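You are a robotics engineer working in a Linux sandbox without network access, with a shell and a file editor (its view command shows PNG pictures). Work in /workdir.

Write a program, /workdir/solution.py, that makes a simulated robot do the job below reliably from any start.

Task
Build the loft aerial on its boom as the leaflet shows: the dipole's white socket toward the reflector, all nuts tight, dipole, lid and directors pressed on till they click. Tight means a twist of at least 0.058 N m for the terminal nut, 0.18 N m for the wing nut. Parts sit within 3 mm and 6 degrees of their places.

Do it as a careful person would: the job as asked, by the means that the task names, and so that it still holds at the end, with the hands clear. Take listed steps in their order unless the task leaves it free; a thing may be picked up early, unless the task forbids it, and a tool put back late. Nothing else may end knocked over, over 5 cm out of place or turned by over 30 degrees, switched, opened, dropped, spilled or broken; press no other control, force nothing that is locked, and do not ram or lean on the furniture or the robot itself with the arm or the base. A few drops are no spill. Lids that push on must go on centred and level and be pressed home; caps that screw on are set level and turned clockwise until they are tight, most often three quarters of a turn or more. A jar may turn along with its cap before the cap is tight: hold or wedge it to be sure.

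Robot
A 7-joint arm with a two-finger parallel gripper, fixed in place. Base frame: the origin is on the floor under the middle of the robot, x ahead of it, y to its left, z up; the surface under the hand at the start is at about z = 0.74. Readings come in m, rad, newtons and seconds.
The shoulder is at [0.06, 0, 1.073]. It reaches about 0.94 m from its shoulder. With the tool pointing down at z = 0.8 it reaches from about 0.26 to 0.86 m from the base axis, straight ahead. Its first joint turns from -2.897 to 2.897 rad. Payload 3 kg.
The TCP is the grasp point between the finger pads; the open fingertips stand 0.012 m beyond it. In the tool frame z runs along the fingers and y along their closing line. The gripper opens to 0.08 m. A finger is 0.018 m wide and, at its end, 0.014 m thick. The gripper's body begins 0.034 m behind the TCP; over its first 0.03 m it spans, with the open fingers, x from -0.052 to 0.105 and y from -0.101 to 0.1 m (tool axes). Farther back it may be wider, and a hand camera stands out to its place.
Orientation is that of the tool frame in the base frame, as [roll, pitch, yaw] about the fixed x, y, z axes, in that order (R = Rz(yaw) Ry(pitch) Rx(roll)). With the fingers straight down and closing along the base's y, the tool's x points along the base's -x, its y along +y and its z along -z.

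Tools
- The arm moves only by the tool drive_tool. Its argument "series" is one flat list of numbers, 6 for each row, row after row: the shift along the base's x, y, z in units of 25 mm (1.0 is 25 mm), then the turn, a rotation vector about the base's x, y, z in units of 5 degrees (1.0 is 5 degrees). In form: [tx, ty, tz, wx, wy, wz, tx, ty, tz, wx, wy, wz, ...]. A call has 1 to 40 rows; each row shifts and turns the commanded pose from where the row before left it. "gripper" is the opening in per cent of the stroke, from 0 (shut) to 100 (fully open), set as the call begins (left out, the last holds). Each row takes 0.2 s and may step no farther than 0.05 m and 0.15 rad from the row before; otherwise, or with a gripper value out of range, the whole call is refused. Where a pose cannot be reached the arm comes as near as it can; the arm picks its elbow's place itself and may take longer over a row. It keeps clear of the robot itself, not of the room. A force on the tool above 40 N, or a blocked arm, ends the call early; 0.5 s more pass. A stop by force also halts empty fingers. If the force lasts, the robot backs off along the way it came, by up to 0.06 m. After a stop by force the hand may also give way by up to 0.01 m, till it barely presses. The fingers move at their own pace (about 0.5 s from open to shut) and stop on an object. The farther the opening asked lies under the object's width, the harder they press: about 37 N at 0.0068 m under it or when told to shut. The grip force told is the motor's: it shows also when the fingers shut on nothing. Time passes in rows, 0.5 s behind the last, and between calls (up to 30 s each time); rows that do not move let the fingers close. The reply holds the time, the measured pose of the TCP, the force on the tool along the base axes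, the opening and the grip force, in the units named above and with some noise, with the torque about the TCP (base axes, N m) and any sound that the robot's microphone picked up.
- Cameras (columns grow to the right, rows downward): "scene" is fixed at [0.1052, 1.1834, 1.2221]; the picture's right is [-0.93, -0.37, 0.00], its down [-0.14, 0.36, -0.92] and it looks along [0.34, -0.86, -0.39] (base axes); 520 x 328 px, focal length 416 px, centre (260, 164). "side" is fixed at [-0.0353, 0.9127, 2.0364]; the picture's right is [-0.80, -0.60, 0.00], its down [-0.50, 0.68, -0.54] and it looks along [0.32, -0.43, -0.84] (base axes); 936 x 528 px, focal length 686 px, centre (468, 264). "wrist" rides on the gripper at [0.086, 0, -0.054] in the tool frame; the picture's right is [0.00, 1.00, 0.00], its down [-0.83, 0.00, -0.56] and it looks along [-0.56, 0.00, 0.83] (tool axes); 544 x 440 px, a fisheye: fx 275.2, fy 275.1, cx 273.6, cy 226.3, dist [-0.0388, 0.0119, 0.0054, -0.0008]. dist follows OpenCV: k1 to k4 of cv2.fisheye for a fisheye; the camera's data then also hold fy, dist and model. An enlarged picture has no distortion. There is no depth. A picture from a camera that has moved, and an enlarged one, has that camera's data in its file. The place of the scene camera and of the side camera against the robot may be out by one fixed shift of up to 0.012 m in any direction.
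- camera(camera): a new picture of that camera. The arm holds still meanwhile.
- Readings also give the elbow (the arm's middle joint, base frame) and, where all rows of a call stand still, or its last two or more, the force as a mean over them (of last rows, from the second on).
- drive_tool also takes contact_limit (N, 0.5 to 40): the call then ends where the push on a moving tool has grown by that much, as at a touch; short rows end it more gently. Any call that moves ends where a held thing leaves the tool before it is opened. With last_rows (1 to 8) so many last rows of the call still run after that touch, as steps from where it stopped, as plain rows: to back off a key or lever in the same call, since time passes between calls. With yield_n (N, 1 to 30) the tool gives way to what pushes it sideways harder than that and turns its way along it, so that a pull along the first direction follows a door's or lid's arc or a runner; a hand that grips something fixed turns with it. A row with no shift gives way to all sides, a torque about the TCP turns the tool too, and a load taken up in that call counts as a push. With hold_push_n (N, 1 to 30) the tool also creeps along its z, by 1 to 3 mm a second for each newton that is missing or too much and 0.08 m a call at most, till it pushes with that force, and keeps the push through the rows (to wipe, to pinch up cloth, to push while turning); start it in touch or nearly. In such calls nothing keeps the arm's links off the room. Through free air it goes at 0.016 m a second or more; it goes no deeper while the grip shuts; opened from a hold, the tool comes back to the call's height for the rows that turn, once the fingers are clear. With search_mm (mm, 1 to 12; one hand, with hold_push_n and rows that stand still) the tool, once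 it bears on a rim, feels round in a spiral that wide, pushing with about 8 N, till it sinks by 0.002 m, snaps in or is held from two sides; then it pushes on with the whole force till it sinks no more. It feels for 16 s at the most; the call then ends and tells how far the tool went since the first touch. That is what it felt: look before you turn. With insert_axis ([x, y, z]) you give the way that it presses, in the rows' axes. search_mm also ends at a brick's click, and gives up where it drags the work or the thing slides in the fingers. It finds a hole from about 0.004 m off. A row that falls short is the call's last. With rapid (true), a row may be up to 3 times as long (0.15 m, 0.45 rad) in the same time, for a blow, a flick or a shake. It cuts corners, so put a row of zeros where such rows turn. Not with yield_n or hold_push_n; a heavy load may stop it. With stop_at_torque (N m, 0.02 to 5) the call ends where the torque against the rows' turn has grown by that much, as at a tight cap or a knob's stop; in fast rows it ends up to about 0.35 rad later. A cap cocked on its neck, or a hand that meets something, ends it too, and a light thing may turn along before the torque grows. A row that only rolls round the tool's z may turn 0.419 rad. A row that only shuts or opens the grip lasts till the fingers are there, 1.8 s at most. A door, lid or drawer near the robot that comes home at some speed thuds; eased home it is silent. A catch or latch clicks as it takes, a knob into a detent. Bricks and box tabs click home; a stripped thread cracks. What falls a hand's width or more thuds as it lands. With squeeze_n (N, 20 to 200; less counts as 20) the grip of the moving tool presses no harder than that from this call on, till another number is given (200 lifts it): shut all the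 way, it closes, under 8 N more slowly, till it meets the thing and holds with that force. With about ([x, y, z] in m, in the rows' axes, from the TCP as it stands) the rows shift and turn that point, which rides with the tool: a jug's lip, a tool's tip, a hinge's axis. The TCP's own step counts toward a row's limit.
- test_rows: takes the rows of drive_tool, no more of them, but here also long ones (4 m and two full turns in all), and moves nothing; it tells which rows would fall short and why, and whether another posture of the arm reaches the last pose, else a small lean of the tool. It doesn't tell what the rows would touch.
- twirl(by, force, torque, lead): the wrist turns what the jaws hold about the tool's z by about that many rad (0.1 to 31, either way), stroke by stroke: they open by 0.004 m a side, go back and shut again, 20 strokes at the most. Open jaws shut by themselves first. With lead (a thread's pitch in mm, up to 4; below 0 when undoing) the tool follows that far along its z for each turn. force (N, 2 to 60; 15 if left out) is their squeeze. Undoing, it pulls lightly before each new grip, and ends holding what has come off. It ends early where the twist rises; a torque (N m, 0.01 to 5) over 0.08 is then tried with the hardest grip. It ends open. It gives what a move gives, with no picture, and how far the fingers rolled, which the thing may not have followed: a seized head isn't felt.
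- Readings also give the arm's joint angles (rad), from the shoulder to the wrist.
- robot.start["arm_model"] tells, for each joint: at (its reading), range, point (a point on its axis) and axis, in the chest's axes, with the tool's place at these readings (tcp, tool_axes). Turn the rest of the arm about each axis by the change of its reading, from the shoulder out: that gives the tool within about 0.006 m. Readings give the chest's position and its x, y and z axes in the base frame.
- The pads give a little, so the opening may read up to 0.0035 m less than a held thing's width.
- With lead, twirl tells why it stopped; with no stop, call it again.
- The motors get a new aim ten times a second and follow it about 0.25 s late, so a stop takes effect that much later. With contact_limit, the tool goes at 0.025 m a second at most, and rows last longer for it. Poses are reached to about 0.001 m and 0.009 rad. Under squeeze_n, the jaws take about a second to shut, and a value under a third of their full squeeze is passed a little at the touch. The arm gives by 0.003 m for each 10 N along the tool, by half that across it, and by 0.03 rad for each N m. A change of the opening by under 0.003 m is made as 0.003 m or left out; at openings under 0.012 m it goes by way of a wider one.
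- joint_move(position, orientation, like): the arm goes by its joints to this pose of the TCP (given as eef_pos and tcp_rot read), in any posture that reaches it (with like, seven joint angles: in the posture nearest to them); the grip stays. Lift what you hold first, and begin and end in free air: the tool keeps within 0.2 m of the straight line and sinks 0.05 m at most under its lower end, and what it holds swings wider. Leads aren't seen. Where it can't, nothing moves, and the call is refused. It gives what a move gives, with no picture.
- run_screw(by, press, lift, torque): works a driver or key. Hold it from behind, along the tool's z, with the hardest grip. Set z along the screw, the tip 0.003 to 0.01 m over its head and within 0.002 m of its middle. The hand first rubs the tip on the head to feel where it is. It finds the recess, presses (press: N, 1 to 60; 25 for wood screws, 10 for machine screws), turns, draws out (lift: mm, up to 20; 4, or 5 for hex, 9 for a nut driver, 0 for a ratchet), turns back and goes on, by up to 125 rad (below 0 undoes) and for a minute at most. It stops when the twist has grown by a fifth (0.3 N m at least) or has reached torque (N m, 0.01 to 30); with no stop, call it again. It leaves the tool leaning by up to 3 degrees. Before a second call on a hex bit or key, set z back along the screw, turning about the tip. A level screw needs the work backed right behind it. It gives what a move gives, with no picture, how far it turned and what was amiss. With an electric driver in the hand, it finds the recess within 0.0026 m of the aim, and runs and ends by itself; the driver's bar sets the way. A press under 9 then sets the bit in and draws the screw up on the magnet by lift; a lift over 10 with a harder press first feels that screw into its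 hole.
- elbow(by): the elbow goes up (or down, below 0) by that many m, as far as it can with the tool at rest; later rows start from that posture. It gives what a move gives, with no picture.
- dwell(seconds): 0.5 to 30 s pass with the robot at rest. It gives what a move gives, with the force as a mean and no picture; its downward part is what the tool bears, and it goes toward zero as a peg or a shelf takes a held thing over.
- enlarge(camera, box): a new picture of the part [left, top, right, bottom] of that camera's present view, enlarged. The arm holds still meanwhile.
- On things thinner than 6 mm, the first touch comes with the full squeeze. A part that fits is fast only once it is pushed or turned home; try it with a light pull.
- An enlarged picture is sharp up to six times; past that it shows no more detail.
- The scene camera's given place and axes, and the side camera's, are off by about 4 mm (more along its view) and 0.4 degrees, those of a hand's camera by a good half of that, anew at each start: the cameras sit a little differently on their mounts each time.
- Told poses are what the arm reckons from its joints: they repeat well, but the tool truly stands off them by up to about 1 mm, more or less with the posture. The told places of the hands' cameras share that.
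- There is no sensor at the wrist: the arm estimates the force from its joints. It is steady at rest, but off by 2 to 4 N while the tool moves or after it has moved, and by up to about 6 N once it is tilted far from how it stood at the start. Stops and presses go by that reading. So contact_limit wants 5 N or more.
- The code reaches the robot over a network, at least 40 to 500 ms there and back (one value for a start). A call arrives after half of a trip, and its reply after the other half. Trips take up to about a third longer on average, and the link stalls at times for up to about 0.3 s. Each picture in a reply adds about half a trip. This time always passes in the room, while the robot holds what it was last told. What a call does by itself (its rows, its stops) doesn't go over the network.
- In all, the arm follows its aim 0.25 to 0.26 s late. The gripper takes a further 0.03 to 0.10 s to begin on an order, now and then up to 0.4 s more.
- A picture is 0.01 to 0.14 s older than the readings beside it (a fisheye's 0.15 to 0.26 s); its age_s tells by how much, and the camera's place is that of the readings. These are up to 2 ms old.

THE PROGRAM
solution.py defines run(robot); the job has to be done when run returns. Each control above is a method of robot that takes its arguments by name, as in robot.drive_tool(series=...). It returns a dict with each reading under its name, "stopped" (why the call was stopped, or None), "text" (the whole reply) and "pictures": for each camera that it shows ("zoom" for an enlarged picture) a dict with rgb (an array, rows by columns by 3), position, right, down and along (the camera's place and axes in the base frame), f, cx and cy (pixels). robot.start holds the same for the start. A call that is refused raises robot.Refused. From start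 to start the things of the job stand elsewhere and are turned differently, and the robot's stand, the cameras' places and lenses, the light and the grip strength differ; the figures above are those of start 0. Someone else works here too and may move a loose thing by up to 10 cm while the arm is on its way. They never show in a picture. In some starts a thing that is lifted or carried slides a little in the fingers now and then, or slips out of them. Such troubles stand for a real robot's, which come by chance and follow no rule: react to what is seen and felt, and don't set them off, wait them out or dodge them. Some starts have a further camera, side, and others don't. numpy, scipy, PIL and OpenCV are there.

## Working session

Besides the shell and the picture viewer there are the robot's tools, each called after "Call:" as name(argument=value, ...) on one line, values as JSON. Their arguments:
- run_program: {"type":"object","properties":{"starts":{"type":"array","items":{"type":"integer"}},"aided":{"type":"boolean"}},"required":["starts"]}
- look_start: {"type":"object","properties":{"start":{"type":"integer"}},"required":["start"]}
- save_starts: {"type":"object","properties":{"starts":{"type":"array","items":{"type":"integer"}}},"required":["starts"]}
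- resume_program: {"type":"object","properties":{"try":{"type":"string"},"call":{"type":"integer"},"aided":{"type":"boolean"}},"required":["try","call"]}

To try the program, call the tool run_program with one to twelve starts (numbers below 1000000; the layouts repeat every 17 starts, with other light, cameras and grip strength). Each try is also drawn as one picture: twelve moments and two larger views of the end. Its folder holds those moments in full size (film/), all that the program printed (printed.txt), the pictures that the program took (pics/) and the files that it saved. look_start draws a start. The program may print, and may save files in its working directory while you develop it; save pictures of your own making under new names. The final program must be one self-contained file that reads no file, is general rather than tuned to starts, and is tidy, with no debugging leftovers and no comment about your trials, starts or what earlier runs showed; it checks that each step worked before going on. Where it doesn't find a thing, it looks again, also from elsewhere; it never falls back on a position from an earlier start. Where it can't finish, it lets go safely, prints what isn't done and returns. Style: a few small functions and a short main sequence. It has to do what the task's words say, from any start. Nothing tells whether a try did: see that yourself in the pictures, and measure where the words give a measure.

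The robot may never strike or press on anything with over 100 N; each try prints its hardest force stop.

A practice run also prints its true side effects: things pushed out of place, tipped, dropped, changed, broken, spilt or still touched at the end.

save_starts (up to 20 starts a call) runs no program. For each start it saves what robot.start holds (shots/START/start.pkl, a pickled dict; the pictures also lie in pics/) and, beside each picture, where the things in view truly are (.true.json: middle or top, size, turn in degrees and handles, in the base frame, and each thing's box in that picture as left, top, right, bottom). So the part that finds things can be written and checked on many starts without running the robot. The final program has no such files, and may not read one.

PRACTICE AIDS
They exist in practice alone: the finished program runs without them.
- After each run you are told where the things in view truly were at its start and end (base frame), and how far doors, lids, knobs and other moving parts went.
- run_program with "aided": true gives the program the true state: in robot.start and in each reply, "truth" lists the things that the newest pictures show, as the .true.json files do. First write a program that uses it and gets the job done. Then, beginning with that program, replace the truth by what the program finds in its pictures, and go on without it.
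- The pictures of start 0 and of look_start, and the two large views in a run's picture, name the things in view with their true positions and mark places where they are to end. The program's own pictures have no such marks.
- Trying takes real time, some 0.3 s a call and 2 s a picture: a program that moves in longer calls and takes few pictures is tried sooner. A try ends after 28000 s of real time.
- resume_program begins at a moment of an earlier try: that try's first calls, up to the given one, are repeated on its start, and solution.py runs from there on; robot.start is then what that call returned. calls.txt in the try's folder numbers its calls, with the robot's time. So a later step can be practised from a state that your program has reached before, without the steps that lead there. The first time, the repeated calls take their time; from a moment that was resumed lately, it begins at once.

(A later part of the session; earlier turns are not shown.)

```bash
cd /workdir && cat src/a_geom.py src/e_bench.py; ls dev; cat dev/log.py dev/main.py dev/build.sh dev/final.sh
```

```text
"""Builds the loft aerial on its boom, in the order of the leaflet.

Every part has a small solid model. Parts are found by their colours in pictures of the hand's
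camera and measured by fitting the model's edges, on the table and again between the fingers.
Grasps are chosen by testing a model of hand and arm against the models of all that was found.
"""
import contextlib
import functools
import itertools
import re

import cv2
import numpy as np
from scipy.ndimage import gaussian_filter
from scipy.spatial import ConvexHull, cKDTree
from scipy.spatial.transform import Rotation

MM = 0.001
X, Y, Z = np.eye(3)


# ---------------------------------------------------------------- poses (4 x 4 matrices)

def shift(x=0.0, y=0.0, z=0.0):
    T = np.eye(4)
    T[:3, 3] = x, y, z
    return T


def turn(axis, degrees):
    T = np.eye(4)
    T[:3, :3] = Rotation.from_rotvec(np.radians(degrees) * np.asarray(axis, float)).as_matrix()
    return T


def nudge(step):
    """The pose given by a shift and a rotation vector."""
    T = shift(*step[:3])
    T[:3, :3] = Rotation.from_rotvec(step[3:6]).as_matrix()
    return T


def inv(T):
    out = np.eye(4)
    out[:3, :3] = T[:3, :3].T
    out[:3, 3] = -T[:3, :3].T @ T[:3, 3]
    return out


def apply(T, points):
    return np.asarray(points, float) @ T[:3, :3].T + T[:3, 3]


def rotvec(T):
    return Rotation.from_matrix(T[:3, :3]).as_rotvec()


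def gap(A, B):
    """Distance (m) and angle (degrees) between two poses."""
    return np.linalg.norm(A[:3, 3] - B[:3, 3]), np.degrees(np.linalg.norm(rotvec(inv(A) @ B)))


def heading(v):
    return np.degrees(np.arctan2(v[1], v[0]))


def wrap(degrees):
    return (degrees + 180) % 360 - 180


def raised(T, z):
    return shift(z=max(0.0, z - T[2, 3])) @ T


def pointing_down(point, yaw, lean=0.0):
    """A tool pose. At yaw 0 the camera is on the -x side; a positive lean lowers the camera."""
    return shift(*point) @ turn(Z, yaw) @ turn(Y, 180 - lean)


# ---------------------------------------------------------------- solid models

def box(x, y, z):
    return np.array(list(itertools.product(x, y, z)), float)


def rod(a, b, radius, sides=32):
    a, b = np.array(a, float), np.array(b, float)
    u = np.cross(b - a, X if abs((b - a)[0]) < 0.9 * np.linalg.norm(b - a) else Z)
    v = np.cross(b - a, u)
    angles = np.linspace(0, 2 * np.pi, sides, endpoint=False)[:, None]
    ring = np.cos(angles) * u / np.linalg.norm(u) + np.sin(angles) * v / np.linalg.norm(v)
    return np.vstack([a + radius * ring, b + radius * ring])


def post(x, y, z, radius):
    return rod((x, y, z[0]), (x, y, z[1]), radius)


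def plate(outline, y):
    """A flat solid with this outline in x and z."""
    return np.array([(x, side, z) for x, z in outline for side in y], float)


class Shape:
    """A union of convex solids, each given as (colour, corner points in mm)."""

    def __init__(self, solids, spacing=1.0):
        self.colours = np.array([colour for colour, _ in solids])
        self.solids = [points * MM for _, points in solids]
        self.corners = np.vstack(self.solids)
        self.low, self.high = self.corners.min(0), self.corners.max(0)
        hulls = [ConvexHull(points) for points in self.solids]
        planes = [np.unique(hull.equations.round(7), axis=0) for hull in hulls]
        self.planes = np.vstack(planes)
        self.first_plane = np.cumsum([0] + [len(p) for p in planes[:-1]])
        edges = [edge_points(hull, spacing * MM) for hull in hulls]
        self.points, self.tangents, self.face_a, self.face_b = np.vstack(edges).transpose(1, 0, 2)
        self.edge_colours = np.repeat(self.colours, [len(e) for e in edges])
        self.sharp = (self.face_a * self.face_b).sum(1) < 0.85
        grain = max(4, 4 * spacing) * MM
        surface = np.vstack([self.corners, self.points] + [face_points(hull, 0.7 * grain) for hull in hulls])
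        self.cloud = surface[np.unique((surface / grain).round(), axis=0, return_index=True)[1]]

    def clearance(self, points, most):
        """How far the nearest of the points stays outside, up to a most."""
        for axis in (2, 0, 1):
            points = points[(points[:, axis] > self.low[axis] - most) & (points[:, axis] < self.high[axis] + most)]
        heights = points @ self.planes[:, :3].T + self.planes[:, 3]
        return np.maximum.reduceat(heights, self.first_plane, axis=1).min(initial=most)

    def hides(self, points, eye, margin=-0.05 * MM):
        """For each point, whether the shape lies between it and the eye."""
        near = (points @ self.planes[:, :3].T + self.planes[:, 3] - margin).astype(np.float32)
        slope = (self.planes[:, :3] @ eye + self.planes[:, 3] - margin).astype(np.float32) - near
        crossing = -near / np.where(slope == 0, 1e-12, slope)
        enter = np.maximum.reduceat(np.where(slope < 0, crossing, 0), self.first_plane, axis=1)
        leave = np.minimum.reduceat(np.where(slope >= 0, crossing, 1), self.first_plane, axis=1)
        return (np.maximum(enter, 0) < np.minimum(leave, 1)).any(1)


def edge_points(hull, spacing):
    """Points along a hull's edges, each with its tangent and the normals on both sides."""
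    found, run = [], 0.0
    normals = hull.equations[:, :3]
    for i, neighbours in enumerate(hull.neighbors):
        for k, j in enumerate(neighbours):
            if j > i and normals[i] @ normals[j] < 0.99999:
                a, b = hull.points[np.delete(hull.simplices[i], k)]
                length = np.linalg.norm(b - a)
                run += length / spacing
                count, run = int(run), run % 1
                found += [(a + (b - a) * (n + 0.5) / count, (b - a) / length, normals[i], normals[j])
                          for n in range(count)]
    return np.array(found).reshape(-1, 4, 3)


def face_points(hull, spacing):
    triangles = hull.points[hull.simplices]
    areas = np.linalg.norm(np.cross(triangles[:, 1] - triangles[:, 0], triangles[:, 2] - triangles[:, 0]), axis=1)
    triangles = np.repeat(triangles, (areas / spacing ** 2).astype(int), axis=0)
    return np.einsum("ni,nij->nj", np.random.default_rng(0).dirichlet(np.ones(3), len(triangles)), triangles)


# ---------------------------------------------------------------- keeping clear of things

ROLLED_OVER = 1.9
SLANTS = ((0, -0.5, 1), (0.45, 0.3, 1), (-0.45, 0.3, 1))
TRAVEL_HEIGHTS = np.array((0.05, 0.08, 0.13, 0.18, 0.24, 0.31, 0.38, 0.46))


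class Part:
    """A part's pose is None while it is not known, and its grasp is None unless it is in the hand.
    It may have tumbled into any of its rests, or lean on something; a glimpse needs a closer look."""

    def __init__(self, kind):
        self.kind, self.shape, self.pose, self.grasp, self.mounted = kind, kind.shape, None, None, False
        self.failures, self.source, self.last_spot = [], None, None
        self.tries = self.vain_searches = self.dead_ends = 0
        self.tumbled = self.leans = self.glimpsed = False
        self.slants = itertools.cycle(SLANTS)

    middle = property(lambda self: apply(self.pose, self.kind.middle))

    def lose(self, spot):
        self.pose, self.grasp, self.mounted, self.leans, self.last_spot = None, None, False, False, spot

    def setbacks(self, tool):
        """The cost of trying again near poses of the tool that have failed: too high after two failures."""
        count = sum(distance < 0.008 and angle < 12 for distance, angle in (gap(tool, T) for T in self.failures))
        return (0.0, 2.0, np.inf)[min(count, 2)]


class Bench:
    """What is known to stand where, in the base frame. Part n is meant for step n."""

    def __init__(self, boom=None):
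        self.boom, self.leaflet, self.parts = boom, None, [Part(kind) for kind, _ in STEPS]
        self.in_work = None

    @property
    def table(self):
        """The boom's frame, let down onto the table."""
        return self.boom @ shift(z=-BOOM_HEIGHT)

    def seat(self, part):
        return self.boom @ STEPS[self.parts.index(part)][1]

    def loose(self):
        return [part for part in self.parts if part.pose is not None and not part.mounted]

    def left_to_mount(self):
        return [part for part in self.parts if not part.mounted]

    def missing(self):
        return [part for part in self.parts if part.pose is None]

    def fixtures(self):
        return [(BOOM, self.boom), (NEXT_TABLE, self.table)] + [(LEAFLET, self.leaflet)] * (self.leaflet is not None)

    def things(self, without=None):
        return self.fixtures() + [(part.shape, part.pose) for part in self.parts
                                  if part is not without and part.pose is not None]

    def room(self, without=None):
        return Room(self.table, self.things(without), 0.1 if self.missing() else 0.016)

    def room_ahead(self, part):
        """The room as it will be when the part's step comes."""
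        earlier = self.parts[:self.parts.index(part)]
        later = [(other.shape, other.pose) for other in self.parts[len(earlier) + 1:] if other.pose is not None]
        return Room(self.table, self.fixtures() + later + [(other.shape, self.seat(other)) for other in earlier])


class Room:
    """Tells how much room the hand, its load and the forearm have among some things."""

    def __init__(self, table, things, headroom=0.016):
        self.table, self.to_table, self.headroom = table, inv(table), headroom
        self.cloud = np.vstack([apply(pose, shape.cloud) for shape, pose in things]).astype(np.float32)
        self.tree = cKDTree(self.cloud)

    def over_table(self, shape, T):
        return apply(self.to_table @ T, shape.corners)[:, 2].min()

    def set_down(self, shape, T):
        return shift(z=-self.over_table(shape, T)) @ T

    def around(self, shape, T, most=0.02):
        to_walls = ((WALL_X, WALL_Y) - apply(self.to_table @ T, shape.corners)[:, :2]).min()
        return min(to_walls, shape.clearance((self.cloud - np.float32(T[:3, 3])) @ np.float32(T[:3, :3]), most))

    def forearm_clear(self, kinematics, postures, margin=0.016):
        """For each posture, whether the balls that stand for the arm's links keep clear."""
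        tools, axes, joints = kinematics.forward(postures)
        wrist, along, across = joints[:, 5], axes[:, 4], axes[:, 5]
        spots = np.stack([tools[:, :3] @ (0, 0, -0.19, 1), tools[:, :3] @ (0, 0, -0.255, 1),
                          wrist, wrist + 0.075 * across, wrist + 0.055 * across - 0.11 * along,
                          wrist - 0.22 * along, joints[:, 3]], 1)
        x, y, z = apply(self.to_table, spots).transpose(2, 0, 1)
        return (np.minimum.reduce([WALL_X - x, WALL_Y - y, z, self.tree.query(spots)[0]]) > 0.064 + margin).all(1)

    def passable(self, bodies, poses, margin):
        """Whether the bodies, each a shape with its pose in the tool, keep a margin at all the tool's poses."""
        return all(self.around(shape, T @ held, margin) >= margin for T in poses for shape, held in bodies)


def route(arm, room, goal, posture, bodies):
    """The poses along the lowest clear way from above the hand to above a goal, and their postures."""
    kinematics, heights = arm.kinematics, room.table[2, 3] + TRAVEL_HEIGHTS
    for margin in (0.016, 0.009, 0.002):
        for first, last in zip(kinematics.lifts(arm.aim, arm.joints, heights),
                               kinematics.lifts(goal, posture, heights)):
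            postures = np.linspace(first, last, 2 + int(np.abs((last - first) * (3, 3, 2, 2, 1, 1, 1)).max() / 0.1))
            middle = list(kinematics.forward(postures)[0])
            lowest = min(room.over_table(shape, T @ held) for T in middle for shape, held in bodies)
            slants = [T for low, high in ((arm.aim, middle[0]), (goal, middle[-1]))
                      if np.linalg.norm((high - low)[:2, 3]) > 0.01 for T in between(low, high, 0.012)]
            if (lowest > room.headroom and room.forearm_clear(kinematics, postures, margin).all()
                    and room.passable(bodies, middle, margin) and room.passable(bodies, slants, 0.002)):
                if margin < 0.016: log('   narrow', margin, middle[-1][2, 3])
                return middle, postures
    raise NoWay("there is no clear way for the hand")


def by_rows(arm, poses, postures, goal):
    """Follows a route in rows, and at its end brings the elbow to where it was planned."""
    if not arm.move(*thinned([arm.aim] + poses + [goal])[1:-1]):
        return False
    swings = int(np.abs(arm.joints - postures[-1]).max() / 0.3 + 0.2)
    with contextlib.suppress(Trouble):
        for posture in np.linspace(arm.joints, postures[-1], 1 + swings)[1:]:
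            arm.swing(poses[-1], posture)
    return not arm.reading["stopped"]


def by_joints(arm, poses, postures, _):
    """Follows a route posture by posture."""
    arm.move(poses[0])
    for T, posture in list(zip(poses, postures))[:0:-3][::-1]:
        if not arm.reading["stopped"]:
            arm.swing(T, posture)
    return not arm.reading["stopped"]


def travel(arm, room, goal, posture, load=()):
    """Takes the hand to a pose in free air; by the joints if the wrist has to roll over or the rows fall short."""
    bodies, gently = [(hand_shape(round(arm.opening / MM)), np.eye(4)), *load], {"contact_limit": 15} if load else {}
    for follow in (by_rows, by_joints)[int(max(abs(posture[4]), abs(arm.joints[4])) > ROLLED_OVER):]:
        if follow is by_joints: log('   by joints', arm.joints, posture)
        if follow(arm, *route(arm, room, goal, posture, bodies), goal) and arm.move(goal, **gently):
            return
        if arm.reading["stopped"]:
            break
    reason = (arm.reading["stopped"] or "out of reach").split(";")[0]
    raise (Bump if "force" in reason else Trouble)(f"a move fell short ({reason})")


def thinned(poses):
    """Leaves out the poses that lie close to the one before."""
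    kept = poses[:2]
    for T, following in zip(poses[2:-2], poses[3:-1]):
        distance, angle = gap(kept[-1], following)
        if distance > 0.045 or angle > 8:
            kept.append(T)
    return kept + poses[-2:]


def viewpoint(arm, room, target, distance, side, blockers):
    """A reachable, clear pose from which the camera sees the target, as nearly from that side as
    may be, with its posture."""
    lens = arm.mount @ turn(X, 10) @ shift(z=distance)
    poses = np.array([T @ shift(*-lens[:3, 3]) for yaw in range(0, 360, 20) for lean in (-55, -45, -34, -24, -10, 10)
                      for T in [pointing_down(target, yaw, lean)]])
    postures, reached = arm.kinematics.postures(poses)
    eyes = (poses @ arm.mount)[:, :3, 3]
    off_side = np.arccos(np.clip((eyes - target) @ side / distance / np.linalg.norm(side), -1, 1))
    cost = 3 * off_side + 0.3 * np.abs(postures - arm.joints).sum(1) + arm.kinematics.strain(postures)
    for (shape, T), margin in itertools.product(blockers, (0.012, 0.006, 0.0)):
        if np.linalg.norm(apply(T, shape.corners) - target, axis=1).min() < 0.3:
            cost += [2.5 * shape.hides(apply(inv(T), [target]), apply(inv(T), eye), margin)[0] for eye in eyes]
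    reached &= room.forearm_clear(arm.kinematics, postures)
    for i in np.flatnonzero(reached)[np.argsort(cost[reached])]:
        if room.passable([(hand_shape(80), np.eye(4))], [poses[i], shift(z=0.05) @ poses[i]], 0.02):
            return poses[i], postures[i]
    raise NoWay("the camera cannot get a sight of the place")
base.py
brief.sh
build.sh
cal0.py
cal1.py
cal2.py
cal3.py
cal4.py
cal5.py
cal6.py
cal7.py
calls.sh
col.py
e1.py
e10.py
e11.py
e2.py
e3.py
e4.py
e5.py
e6.py
e7.py
e8.py
e9.py
final.sh
fing0.py
fing1.py
fing2.py
inject.py
inject2.py
leaf.py
lint.py
log.py
main.py
mech.py
mkposes.py
mont.py
nores.py
nuts.py
ortho.py
p_click.py
p_click2.py
p_drag.py
p_lash.py
presses.py
recal.py
replay.py
seats.py
shapefit.py
sheet.py
short.py
show.sh
st_drop.py
st_turn.py
state.py
sub.py
t_boom.py
t_cal.py
t_close.py
t_dist.py
t_drag.py
t_drops.py
t_far.py
t_hard.py
t_ik.py
t_loc.py
t_nores.py
t_p2.py
t_p3.py
t_p4.py
t_plan.py
t_r2.py
t_rake.py
t_rake2.py
t_rake3.py
t_rest.py
t_so.py
t_space.py
t_survey.py
t_travel.py
t_two.py
t_under.py
t_why.py
t_wn.py
tools.py
tri.py
v1.py

import pickle, time, traceback
LOG = open('log.txt', 'w')
VIEWS = []
def log(*a):
    print(*[np.round(np.asarray(x, float), 4).tolist() if isinstance(x, (np.ndarray, np.floating)) else (round(x, 4) if isinstance(x, float) else x) for x in a], file=LOG, flush=True)
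class Kept:
    def __init__(s, v): s.__dict__.update({k: getattr(v, k) for k in ('rgb', 'f', 'centre', 'told', 'camera', 'tool', 'opening', 'tag', 'tc')})
_picture = Arm.picture
def picture(self, box):
    v = _picture(self, box); v.told = v.tool @ self.told_mount; v.joints = self.joints; v.tag = ''; v.tc = self.table_colour; VIEWS.append(Kept(v)); return v
Arm.picture = picture
_call = Arm.call
SKIP = ('time','eef_pos','tcp_rot','contact_force','wrist_torque','gripper_width','grip_force','joint angles','elbow','chest position','chest axes',"joints allow a turn about the tool's z of",'truth','mean force')
NCALL = [0]
def call(self, name, **k):
    r = _call(self, name, **k)
    extra = [l for l in r['text'].split('\n') if l.split(':')[0] not in SKIP and l.strip()]
    kk = {a: (len(b) // 6 if a == 'series' else b) for a, b in k.items() if a not in ('position', 'orientation', 'like')}
    log('   >', r['time'], name, kk, 'p', r['eef_pos'], 'F', r['contact_force'], 'Tz', r['wrist_torque'][2], 'w', r['gripper_width'], r['grip_force'], r['stopped'] or '', extra or '')
    return r
Arm.call = call
def dump(**more):
    keep = [dict(rgb=cv2.imencode('.png', v.rgb, [cv2.IMWRITE_PNG_COMPRESSION, 1])[1], f=v.f, centre=v.centre, told=v.told, camera=v.camera, tool=v.tool, opening=v.opening, tag=v.tag, tc=v.tc) for v in VIEWS]
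    pickle.dump(dict(views=keep, **more), open('dump.pkl', 'wb'))

TRUTH = {}
LAST = []
CALLS = [0]
class Watch:
    def __init__(s, robot): s.robot = robot
    def __getattr__(s, k):
        f = getattr(s.robot, k)
        if not callable(f) or isinstance(f, type): return f
        def g(**a):
            r = f(**a); CALLS[0] += 1
            if r.get('time', 0) > 4500: raise RuntimeError('practice time is up')
            if k == 'enlarge':
                LAST[:] = r.get('truth') or []
                for x in LAST: TRUTH[(x['name'], tuple(x['centre']))] = x
            return r
        return g
watch = Watch
NAMES = {'red director': 'long director', 'yellow director': 'medium director', 'blue director': 'short director', 'lid': 'junction lid', 'dipole': 'folded dipole', 'reflector': 'reflector screen'}
def check(kind, T):
    c = apply(T, kind.middle); xs = [x for x in LAST if x['name'] == NAMES.get(kind.name, kind.name)]
    if not xs: return ''
    x = min(xs, key=lambda x: np.linalg.norm(c - x['centre']))
    return f"[true d {((c - x['centre']) * 1000).round(1).tolist()} tilt {x['tilt']} yaw {x['yaw']} vs {heading(np.cross(T[:3, 1], Z)) if kind not in (WING_NUT, TERMINAL_NUT) else heading(T[:3, 0]):.1f}]"
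def save_state(arm, bench, name):
    pickle.dump(dict(boom=bench.boom, leaflet=bench.leaflet, parts=[(p.pose, p.mounted) for p in bench.parts], kin=arm.kinematics.__dict__, lens={k: v for k, v in arm.lens.items()},
                     told_mount=arm.told_mount, correction=arm.correction, tc=arm.table_colour, calls=CALLS[0]), open(f'state_{name}.pkl', 'wb'))
    log('STATE', name, 'calls', CALLS[0], 'views', len(VIEWS))
def load_state(robot, path):
    S = pickle.load(open(path, 'rb')); arm = Arm.__new__(Arm); arm.robot, arm.reading = robot, robot.start
    arm.kinematics = Kinematics.__new__(Kinematics); arm.kinematics.__dict__.update(S['kin'])
    arm.aim, arm.lens, arm.told_mount, arm.correction, arm.table_colour = arm.tool, S['lens'], S['told_mount'], S['correction'], S['tc']
    arm.snaps = 0
    bench = Bench(S['boom']); bench.leaflet = S['leaflet']; CALLS[0] = S['calls']
    for p, (T, m) in zip(bench.parts, S['parts']): p.pose, p.mounted = T, m
    return arm, bench
_run, _do_step = run, do_step
def do_step(arm, bench, part):
    k = bench.parts.index(part)
    save_state(arm, bench, f's{k}'); log('==== STEP', k, part.kind.name, 't', arm.reading['time'])
    _do_step(arm, bench, part)
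def run(robot):
    robot = watch(robot)
    try:
        _run(robot)
    except Exception:
        log(traceback.format_exc()); print('EXCEPTION')
    log('END calls', CALLS[0])
    dump()
#!/bin/bash
# build.sh main.py : joins the sources and a main part into solution.py
cd /workdir; cat src/[a-y]_*.py "$@" > solution.py; python3 -m py_compile solution.py && wc -l solution.py
#!/bin/bash
# final.sh : builds the tidy solution.py (no log lines)
cd /workdir
cat src/[a-y]_*.py | grep -vE '^\s*(if .*: )?log\(' > solution.py
python3 -m py_compile solution.py && wc -l solution.py
grep -nE '\blog\(|check\(|VIEWS' solution.py | grep -v 'np.log'
python3 -m pyflakes solution.py 2>/dev/null
```

```bash
cd /workdir && cat src/d_arm.py | sed -n 95,193p; cat dev/t_loc.py dev/t_so.py dev/base.py 2>/dev/null | head -90; cat runs/058_start328/pics/476_zoom.json; ls runs/*/dump.pkl | wc -l; ls runs/*/dump.pkl | tail -20
```

```text
            reached &= q[:, 3] > least_bend
            posture = q[reached.argmax()] if reached.any() else posture
            yield posture


def told_pose(reading):
    T = shift(*reading["eef_pos"])
    T[:3, :3] = Rotation.from_euler("xyz", reading["tcp_rot"]).as_matrix()
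    return T


def between(A, B, step=0.04, degrees=7.0):
    """Poses on the straight way from A (left out) to B."""
    distance, angle = gap(A, B)
    count = int(max(1, np.ceil(distance / step), np.ceil(angle / degrees)))
    way = np.r_[B[:3, 3] - A[:3, 3], rotvec(B @ inv(A))]
    return [shift(*(A[:3, 3] + k * way[:3])) @ nudge(np.r_[0, 0, 0, k * way[3:]]) @ shift(*-A[:3, 3]) @ A
            for k in np.arange(1, count + 1) / count]


class Arm:
    """The robot's calls in terms of poses."""

    def __init__(self, robot):
        self.robot, self.reading = robot, robot.start
        self.kinematics = Kinematics(robot.start)
        self.aim = self.tool
        self.lens = robot.start["pictures"]["wrist"]
        self.told_mount = inv(self.tool) @ camera_pose(self.lens)
        self.correction, self.table_colour, self.snaps = np.eye(4), None, 0

    tool = property(lambda self: told_pose(self.reading))
    joints = property(lambda self: np.array(self.reading["joint angles"]))
    opening = property(lambda self: self.reading["gripper_width"])
    mount = property(lambda self: self.told_mount @ self.correction)

    def call(self, name, **arguments):
        try:
            self.reading = getattr(self.robot, name)(**arguments)
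        except self.robot.Refused as refusal:
            raise Trouble(f"the robot refused a move ({refusal})") from refusal
        self.aim = self.tool
        self.snaps += bool(re.search(r"heard:.*(snap|click)", self.reading["text"]))
        return self.reading

    def drive(self, poses, rest=0, **options):
        """Runs rows through the poses, then rows that stand still. True if nothing stopped it."""
        poses = [self.aim] + list(poses)
        rows = [np.r_[(b - a)[:3, 3] / 0.025, np.degrees(rotvec(b @ inv(a))) / 5] for a, b in zip(poses, poses[1:])]
        rows += [np.zeros(6)] * rest
        for first in range(0, len(rows), 40):
            reading = self.call("drive_tool", series=np.ravel(rows[first:first + 40]).tolist(), **options)
            if reading["stopped"] or re.search("out of reach|leant on", reading["text"]):
                return False
        if gap(self.tool, poses[-1])[0] < 1.5 * MM:
            self.aim = poses[-1]
        return True

    def move(self, *goals, step=0.04, degrees=7.0, **options):
        stops = (self.aim,) + goals
        return self.drive([T for a, b in zip(stops, stops[1:]) for T in between(a, b, step, degrees)], **options)

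    def settle(self, goal, point=(0, 0, 0), within=0.35 * MM, **options):
        """Goes to a nearby pose and trims away, at a point of the tool, what the joints' coarse steps leave over."""
        free = self.move(goal, step=0.01, **options)
        for _ in range(3):
            error = apply(goal, point) - apply(self.tool, point)
            if not free or (np.linalg.norm(error[:2]) < within and abs(error[2]) < 2 * within):
                break
            free = self.move(shift(*0.7 * error) @ self.aim, **options)
        return free

    def grip(self, opening, **options):
        return self.drive([], rest=4, gripper=float(np.clip(opening / 0.08 * 100, 0, 100)), **options)

    def swing(self, goal, posture):
        """Goes by the joints, to the posture nearest to the one given."""
        self.call("joint_move", position=goal[:3, 3].tolist(), like=posture.tolist(),
                  orientation=Rotation.from_matrix(goal[:3, :3]).as_euler("xyz").tolist())

    def picture(self, box):
        at_rest = self.robot.dwell(seconds=0.5)  # The camera's pictures are late, and the arm has to be still in them.
        zoom = self.robot.enlarge(camera="wrist", box=[int(v) for v in box])["pictures"]["zoom"]
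        tool = camera_pose(zoom) @ inv(self.told_mount)
        tool[:3, 3] = at_rest["eef_pos"]
        return View(zoom, tool, tool @ self.mount, self.opening, self.table_colour)

    def look(self, points, margin=0.01):
        """An enlarged picture that takes in the points."""
        q = apply(inv(self.tool @ self.mount), np.atleast_2d(points))
        off_axis = np.hypot(q[:, 0], q[:, 1]) + 1e-9
        angle = np.arctan2(off_axis, q[:, 2])
        radius = self.lens["f"] * angle * np.polyval(np.r_[self.lens["dist"][::-1], 1], angle ** 2)
        pixels = q[:, :2] * (radius / off_axis)[:, None] + (self.lens["cx"], self.lens["cy"])
        low, high = pixels.min(0), pixels.max(0)
        half = np.maximum((high - low) / 2 + margin * self.lens["f"] / np.linalg.norm(q, axis=1).mean(), 40)
        size = np.array(self.lens["rgb"].shape[1::-1])
        middle = np.clip((low + high) / 2, 80, size - 80)
        return self.picture(np.r_[np.maximum(middle - half, 30), np.minimum(middle + half, size - 30)])
exec(open('/workdir/dev/tools.py').read())
byname={k.name:k for k in KINDS}
for run in sys.argv[1].split(','):
    D=undump(run); S=pickle.load(open(glob.glob(f'/workdir/runs/{run}*/state_s0.pkl')[0],'rb')); b=Bench(S['boom']); b.leaflet=S['leaflet']; n=0
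    for l in open(glob.glob(f'/workdir/runs/{run}*/log.txt')[0]):
        if l.startswith('locate') and re.search(sys.argv[2],l) and n<int(sys.argv[3]):
            n+=1
            i,name=re.match(r'locate (\d+) (.*?) as',l).groups(); kind=byname[name]
            v=D['views'][int(i)]; h,w=v.rgb.shape[:2]; ray=v.camera[:3,:3]@np.r_[((w/2,h/2)-v.centre)/v.f,1]; spot=v.eye+ray*(0.75-v.eye[2])/ray[2]
            f=identify(v,b,b.things(),[kind],[kind],spot,0.03)
            t=re.search(r'tilt (\d+)',l); t=int(t[1]) if t else -1; e=round(np.degrees(np.arccos(np.clip(f.pose[2,2],-1,1))))
            print(run[-3:],i,'OK ' if abs(t-e)<20 else 'BAD',t,' '.join(f'{a}r{ro}:{ed}/{w}' for k,a,ro,ar,q,ed,w in sorted(LOGGED[-1][1],key=lambda x:-x[-1])[:3]),flush=True)
exec(open('/workdir/dev/tools.py').read())
import ast
byname={k.name:k for k in KINDS}
for run in sys.argv[1].split(','):
    D=undump(run); S=pickle.load(open(glob.glob(f'/workdir/runs/{run}*/state_s0.pkl')[0],'rb')); b=Bench(S['boom']); b.leaflet=S['leaflet']
    last=None; n=0
    for l in open(glob.glob(f'/workdir/runs/{run}*/log.txt')[0]):
        if l.startswith('locate'): last=l
        if l.startswith('PREP') or l.startswith('MOUNT'): pl=l
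        if l.startswith('standoff') and re.search(sys.argv[2],last) and n<int(sys.argv[3]):
            n+=1
            i,name=re.match(r'locate (\d+) (.*?) as',last).groups(); j=int(l.split()[1]); kind=byname[name]
            v=D['views'][int(i)]; h,w=v.rgb.shape[:2]; ray=v.camera[:3,:3]@np.r_[((w/2,h/2)-v.centre)/v.f,1]; spot=v.eye+ray*(0.75-v.eye[2])/ray[2]
            f=identify(v,b,b.things(),(kind,),spot,0.03); r0=LOGGED[-1][2]
            d0=np.array(ast.literal_eval(re.search(r'true d (\[.*?\])',last)[1]))[:2]; d1=np.array(ast.literal_eval(re.search(r'true d (\[.*?\])',l)[1]))[:2]
            w=D['views'][j]; T,sh=refine(w,kind,f.pose,b.things(),2.0,1.5)
            d=(apply(T,kind.middle)-apply(f.pose,kind.middle))[:2]*1000
            R=np.array([w.tool[:2,0]/np.linalg.norm(w.tool[:2,0]),w.tool[:2,1]])
            print(run[-3:],name[:6],'lean',round(np.degrees(np.arcsin(-w.tool[2,0]))),'loc',(R@d0).round(1),f'{f.edges:.2f} roll {r0:.0f} | old',(R@d1).round(1),l.split()[2][:4],'| new',(R@(d0+d)).round(1),f'{sh:.2f} yaw {gap(T,f.pose)[1]:.1f} z {LOGGED[-1][1]:.1f} roll {LOGGED[-1][2]:.0f}',flush=True)
import numpy as np, time, pickle, cv2
from scipy.spatial.transform import Rotation as Rot

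def down(yaw,tilt=0):
    return Rot.from_euler('z',yaw,degrees=True)*Rot.from_euler('y',-tilt,degrees=True)*Rot.from_euler('y',180,degrees=True)
CAM=np.array([0.086,0,-0.054]); CAMA=np.array([-0.5624,0,0.8269])
class Dev:
    def __init__(s,robot):
        s.robot=robot; s.r=robot.start; s.shots=[]
        s.p,s.R=s.pose()
        s.w=robot.start.get('pictures',{}).get('wrist') or dict(f=275.2,fy=275.1,cx=273.6,cy=226.3,dist=[-0.0388,0.0119,0.0054,-0.0008])
    def pose(s):
        return np.array(s.r['eef_pos']), Rot.from_euler('xyz',s.r['tcp_rot'])
    def show(s,tag=''):
        r=s.r; print(tag,r['time'],r['eef_pos'],np.round(np.degrees(r['tcp_rot']),1),'F',r['contact_force'],'T',r['wrist_torque'],'w',r['gripper_width'],r['grip_force'],'STOP',r['stopped'],[l for l in r['text'].split('\n') if l.split(':')[0] not in ('time','eef_pos','tcp_rot','contact_force','wrist_torque','gripper_width','grip_force','joint angles','elbow','chest position','chest axes',"joints allow a turn about the tool's z of")])
    def go(s,p,R=None,step=0.04,wstep=0.13,hold=0,**kw):
        p0,R0=s.pose()
        if R is None: R=R0
        d=np.array(p)-p0; w=(R*R0.inv()).as_rotvec()
        n=int(min(40-hold,max(1,np.ceil(np.linalg.norm(d)/step),np.ceil(np.linalg.norm(w)/wstep))))
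        row=[float(x) for x in list(d/n/0.025)+list(np.degrees(w)/n/5)]
        s.r=s.robot.drive_tool(series=row*n+[0]*6*hold,**kw)
        return s.r
    def grip(s,g,n=3,**kw):
        s.r=s.robot.drive_tool(series=[0]*6*n,gripper=g,**kw); return s.r
    def pix(s,P):
        p,R=s.pose(); q=R.inv().apply(np.array(P)-p)-CAM
        x=q[1]; y=q@np.array([-0.8269,0,-0.5624]); z=q@CAMA
        r=np.hypot(x,y)+1e-12; t=np.arctan2(r,z); k=s.w['dist']
        td=t*(1+k[0]*t**2+k[1]*t**4+k[2]*t**6+k[3]*t**8)
        return s.w['cx']+s.w['f']*td*x/r, s.w['cy']+s.w['f']*td*y/r, np.linalg.norm(q)
    def zoom(s,P,size,tag=''):
        u,v,d=s.pix(P); h=max(40,size/2/d*275)
        box=[int(max(0,u-h)),int(max(0,v-h)),int(min(544,u+h)),int(min(440,v+h))]
        r=s.robot.enlarge(camera='wrist',box=box)
        s.shots.append(dict(tag=tag,pic=r['pictures']['zoom'],pos=r.get('eef_pos',s.r['eef_pos']),rot=r.get('tcp_rot',s.r['tcp_rot']),truth=r.get('truth')))
        return r['pictures']['zoom']
    def ext(s,cam,P,size,tag=''):
        c=s.cams[cam]; q=np.array(P)-c['position']; z=q@c['along']
        u=c['cx']+c['f']*(q@c['right'])/z; v=c['cy']+c['f']*(q@c['down'])/z; h=size/2/z*c['f']
        H,W=c['rgb'].shape[:2]
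        r=s.robot.enlarge(camera=cam,box=[int(max(0,u-h*W/H)),int(max(0,v-h)),int(min(W,u+h*W/H)),int(min(H,v+h))])
        s.shots.append(dict(tag=tag,pic=r['pictures']['zoom'],pos=s.r['eef_pos'],rot=s.r['tcp_rot']))
    def aim(s,P,dist,yaw,tilt):
        R=down(yaw,tilt); return np.array(P)-R.apply(CAM+CAMA*dist),R
    def save(s):
        pickle.dump(s.shots,open('shots.pkl','wb'))
{"position": [0.7365, 0.1149, 0.8436], "right": [-0.976, -0.2174, -0.0029], "down": [-0.1815, 0.8075, 0.5613], "along": [-0.1197, 0.5483, -0.8277], "f": 1799.2, "cx": 255.3, "cy": 15.0, "age_s": 0.22}142
runs/046_start282/dump.pkl
runs/046_start289/dump.pkl
runs/046_start297/dump.pkl
runs/049_start273/dump.pkl
runs/049_start274/dump.pkl
runs/049_start277/dump.pkl
runs/049_start280/dump.pkl
runs/049_start281/dump.pkl
runs/049_start287/dump.pkl
runs/050_start273/dump.pkl
runs/050_start274/dump.pkl
runs/050_start277/dump.pkl
runs/050_start280/dump.pkl
runs/053_start273/dump.pkl
runs/053_start274/dump.pkl
runs/053_start277/dump.pkl
runs/053_start287/dump.pkl
runs/053_start308/dump.pkl
runs/056_start311/dump.pkl
runs/057_start316/dump.pkl
```

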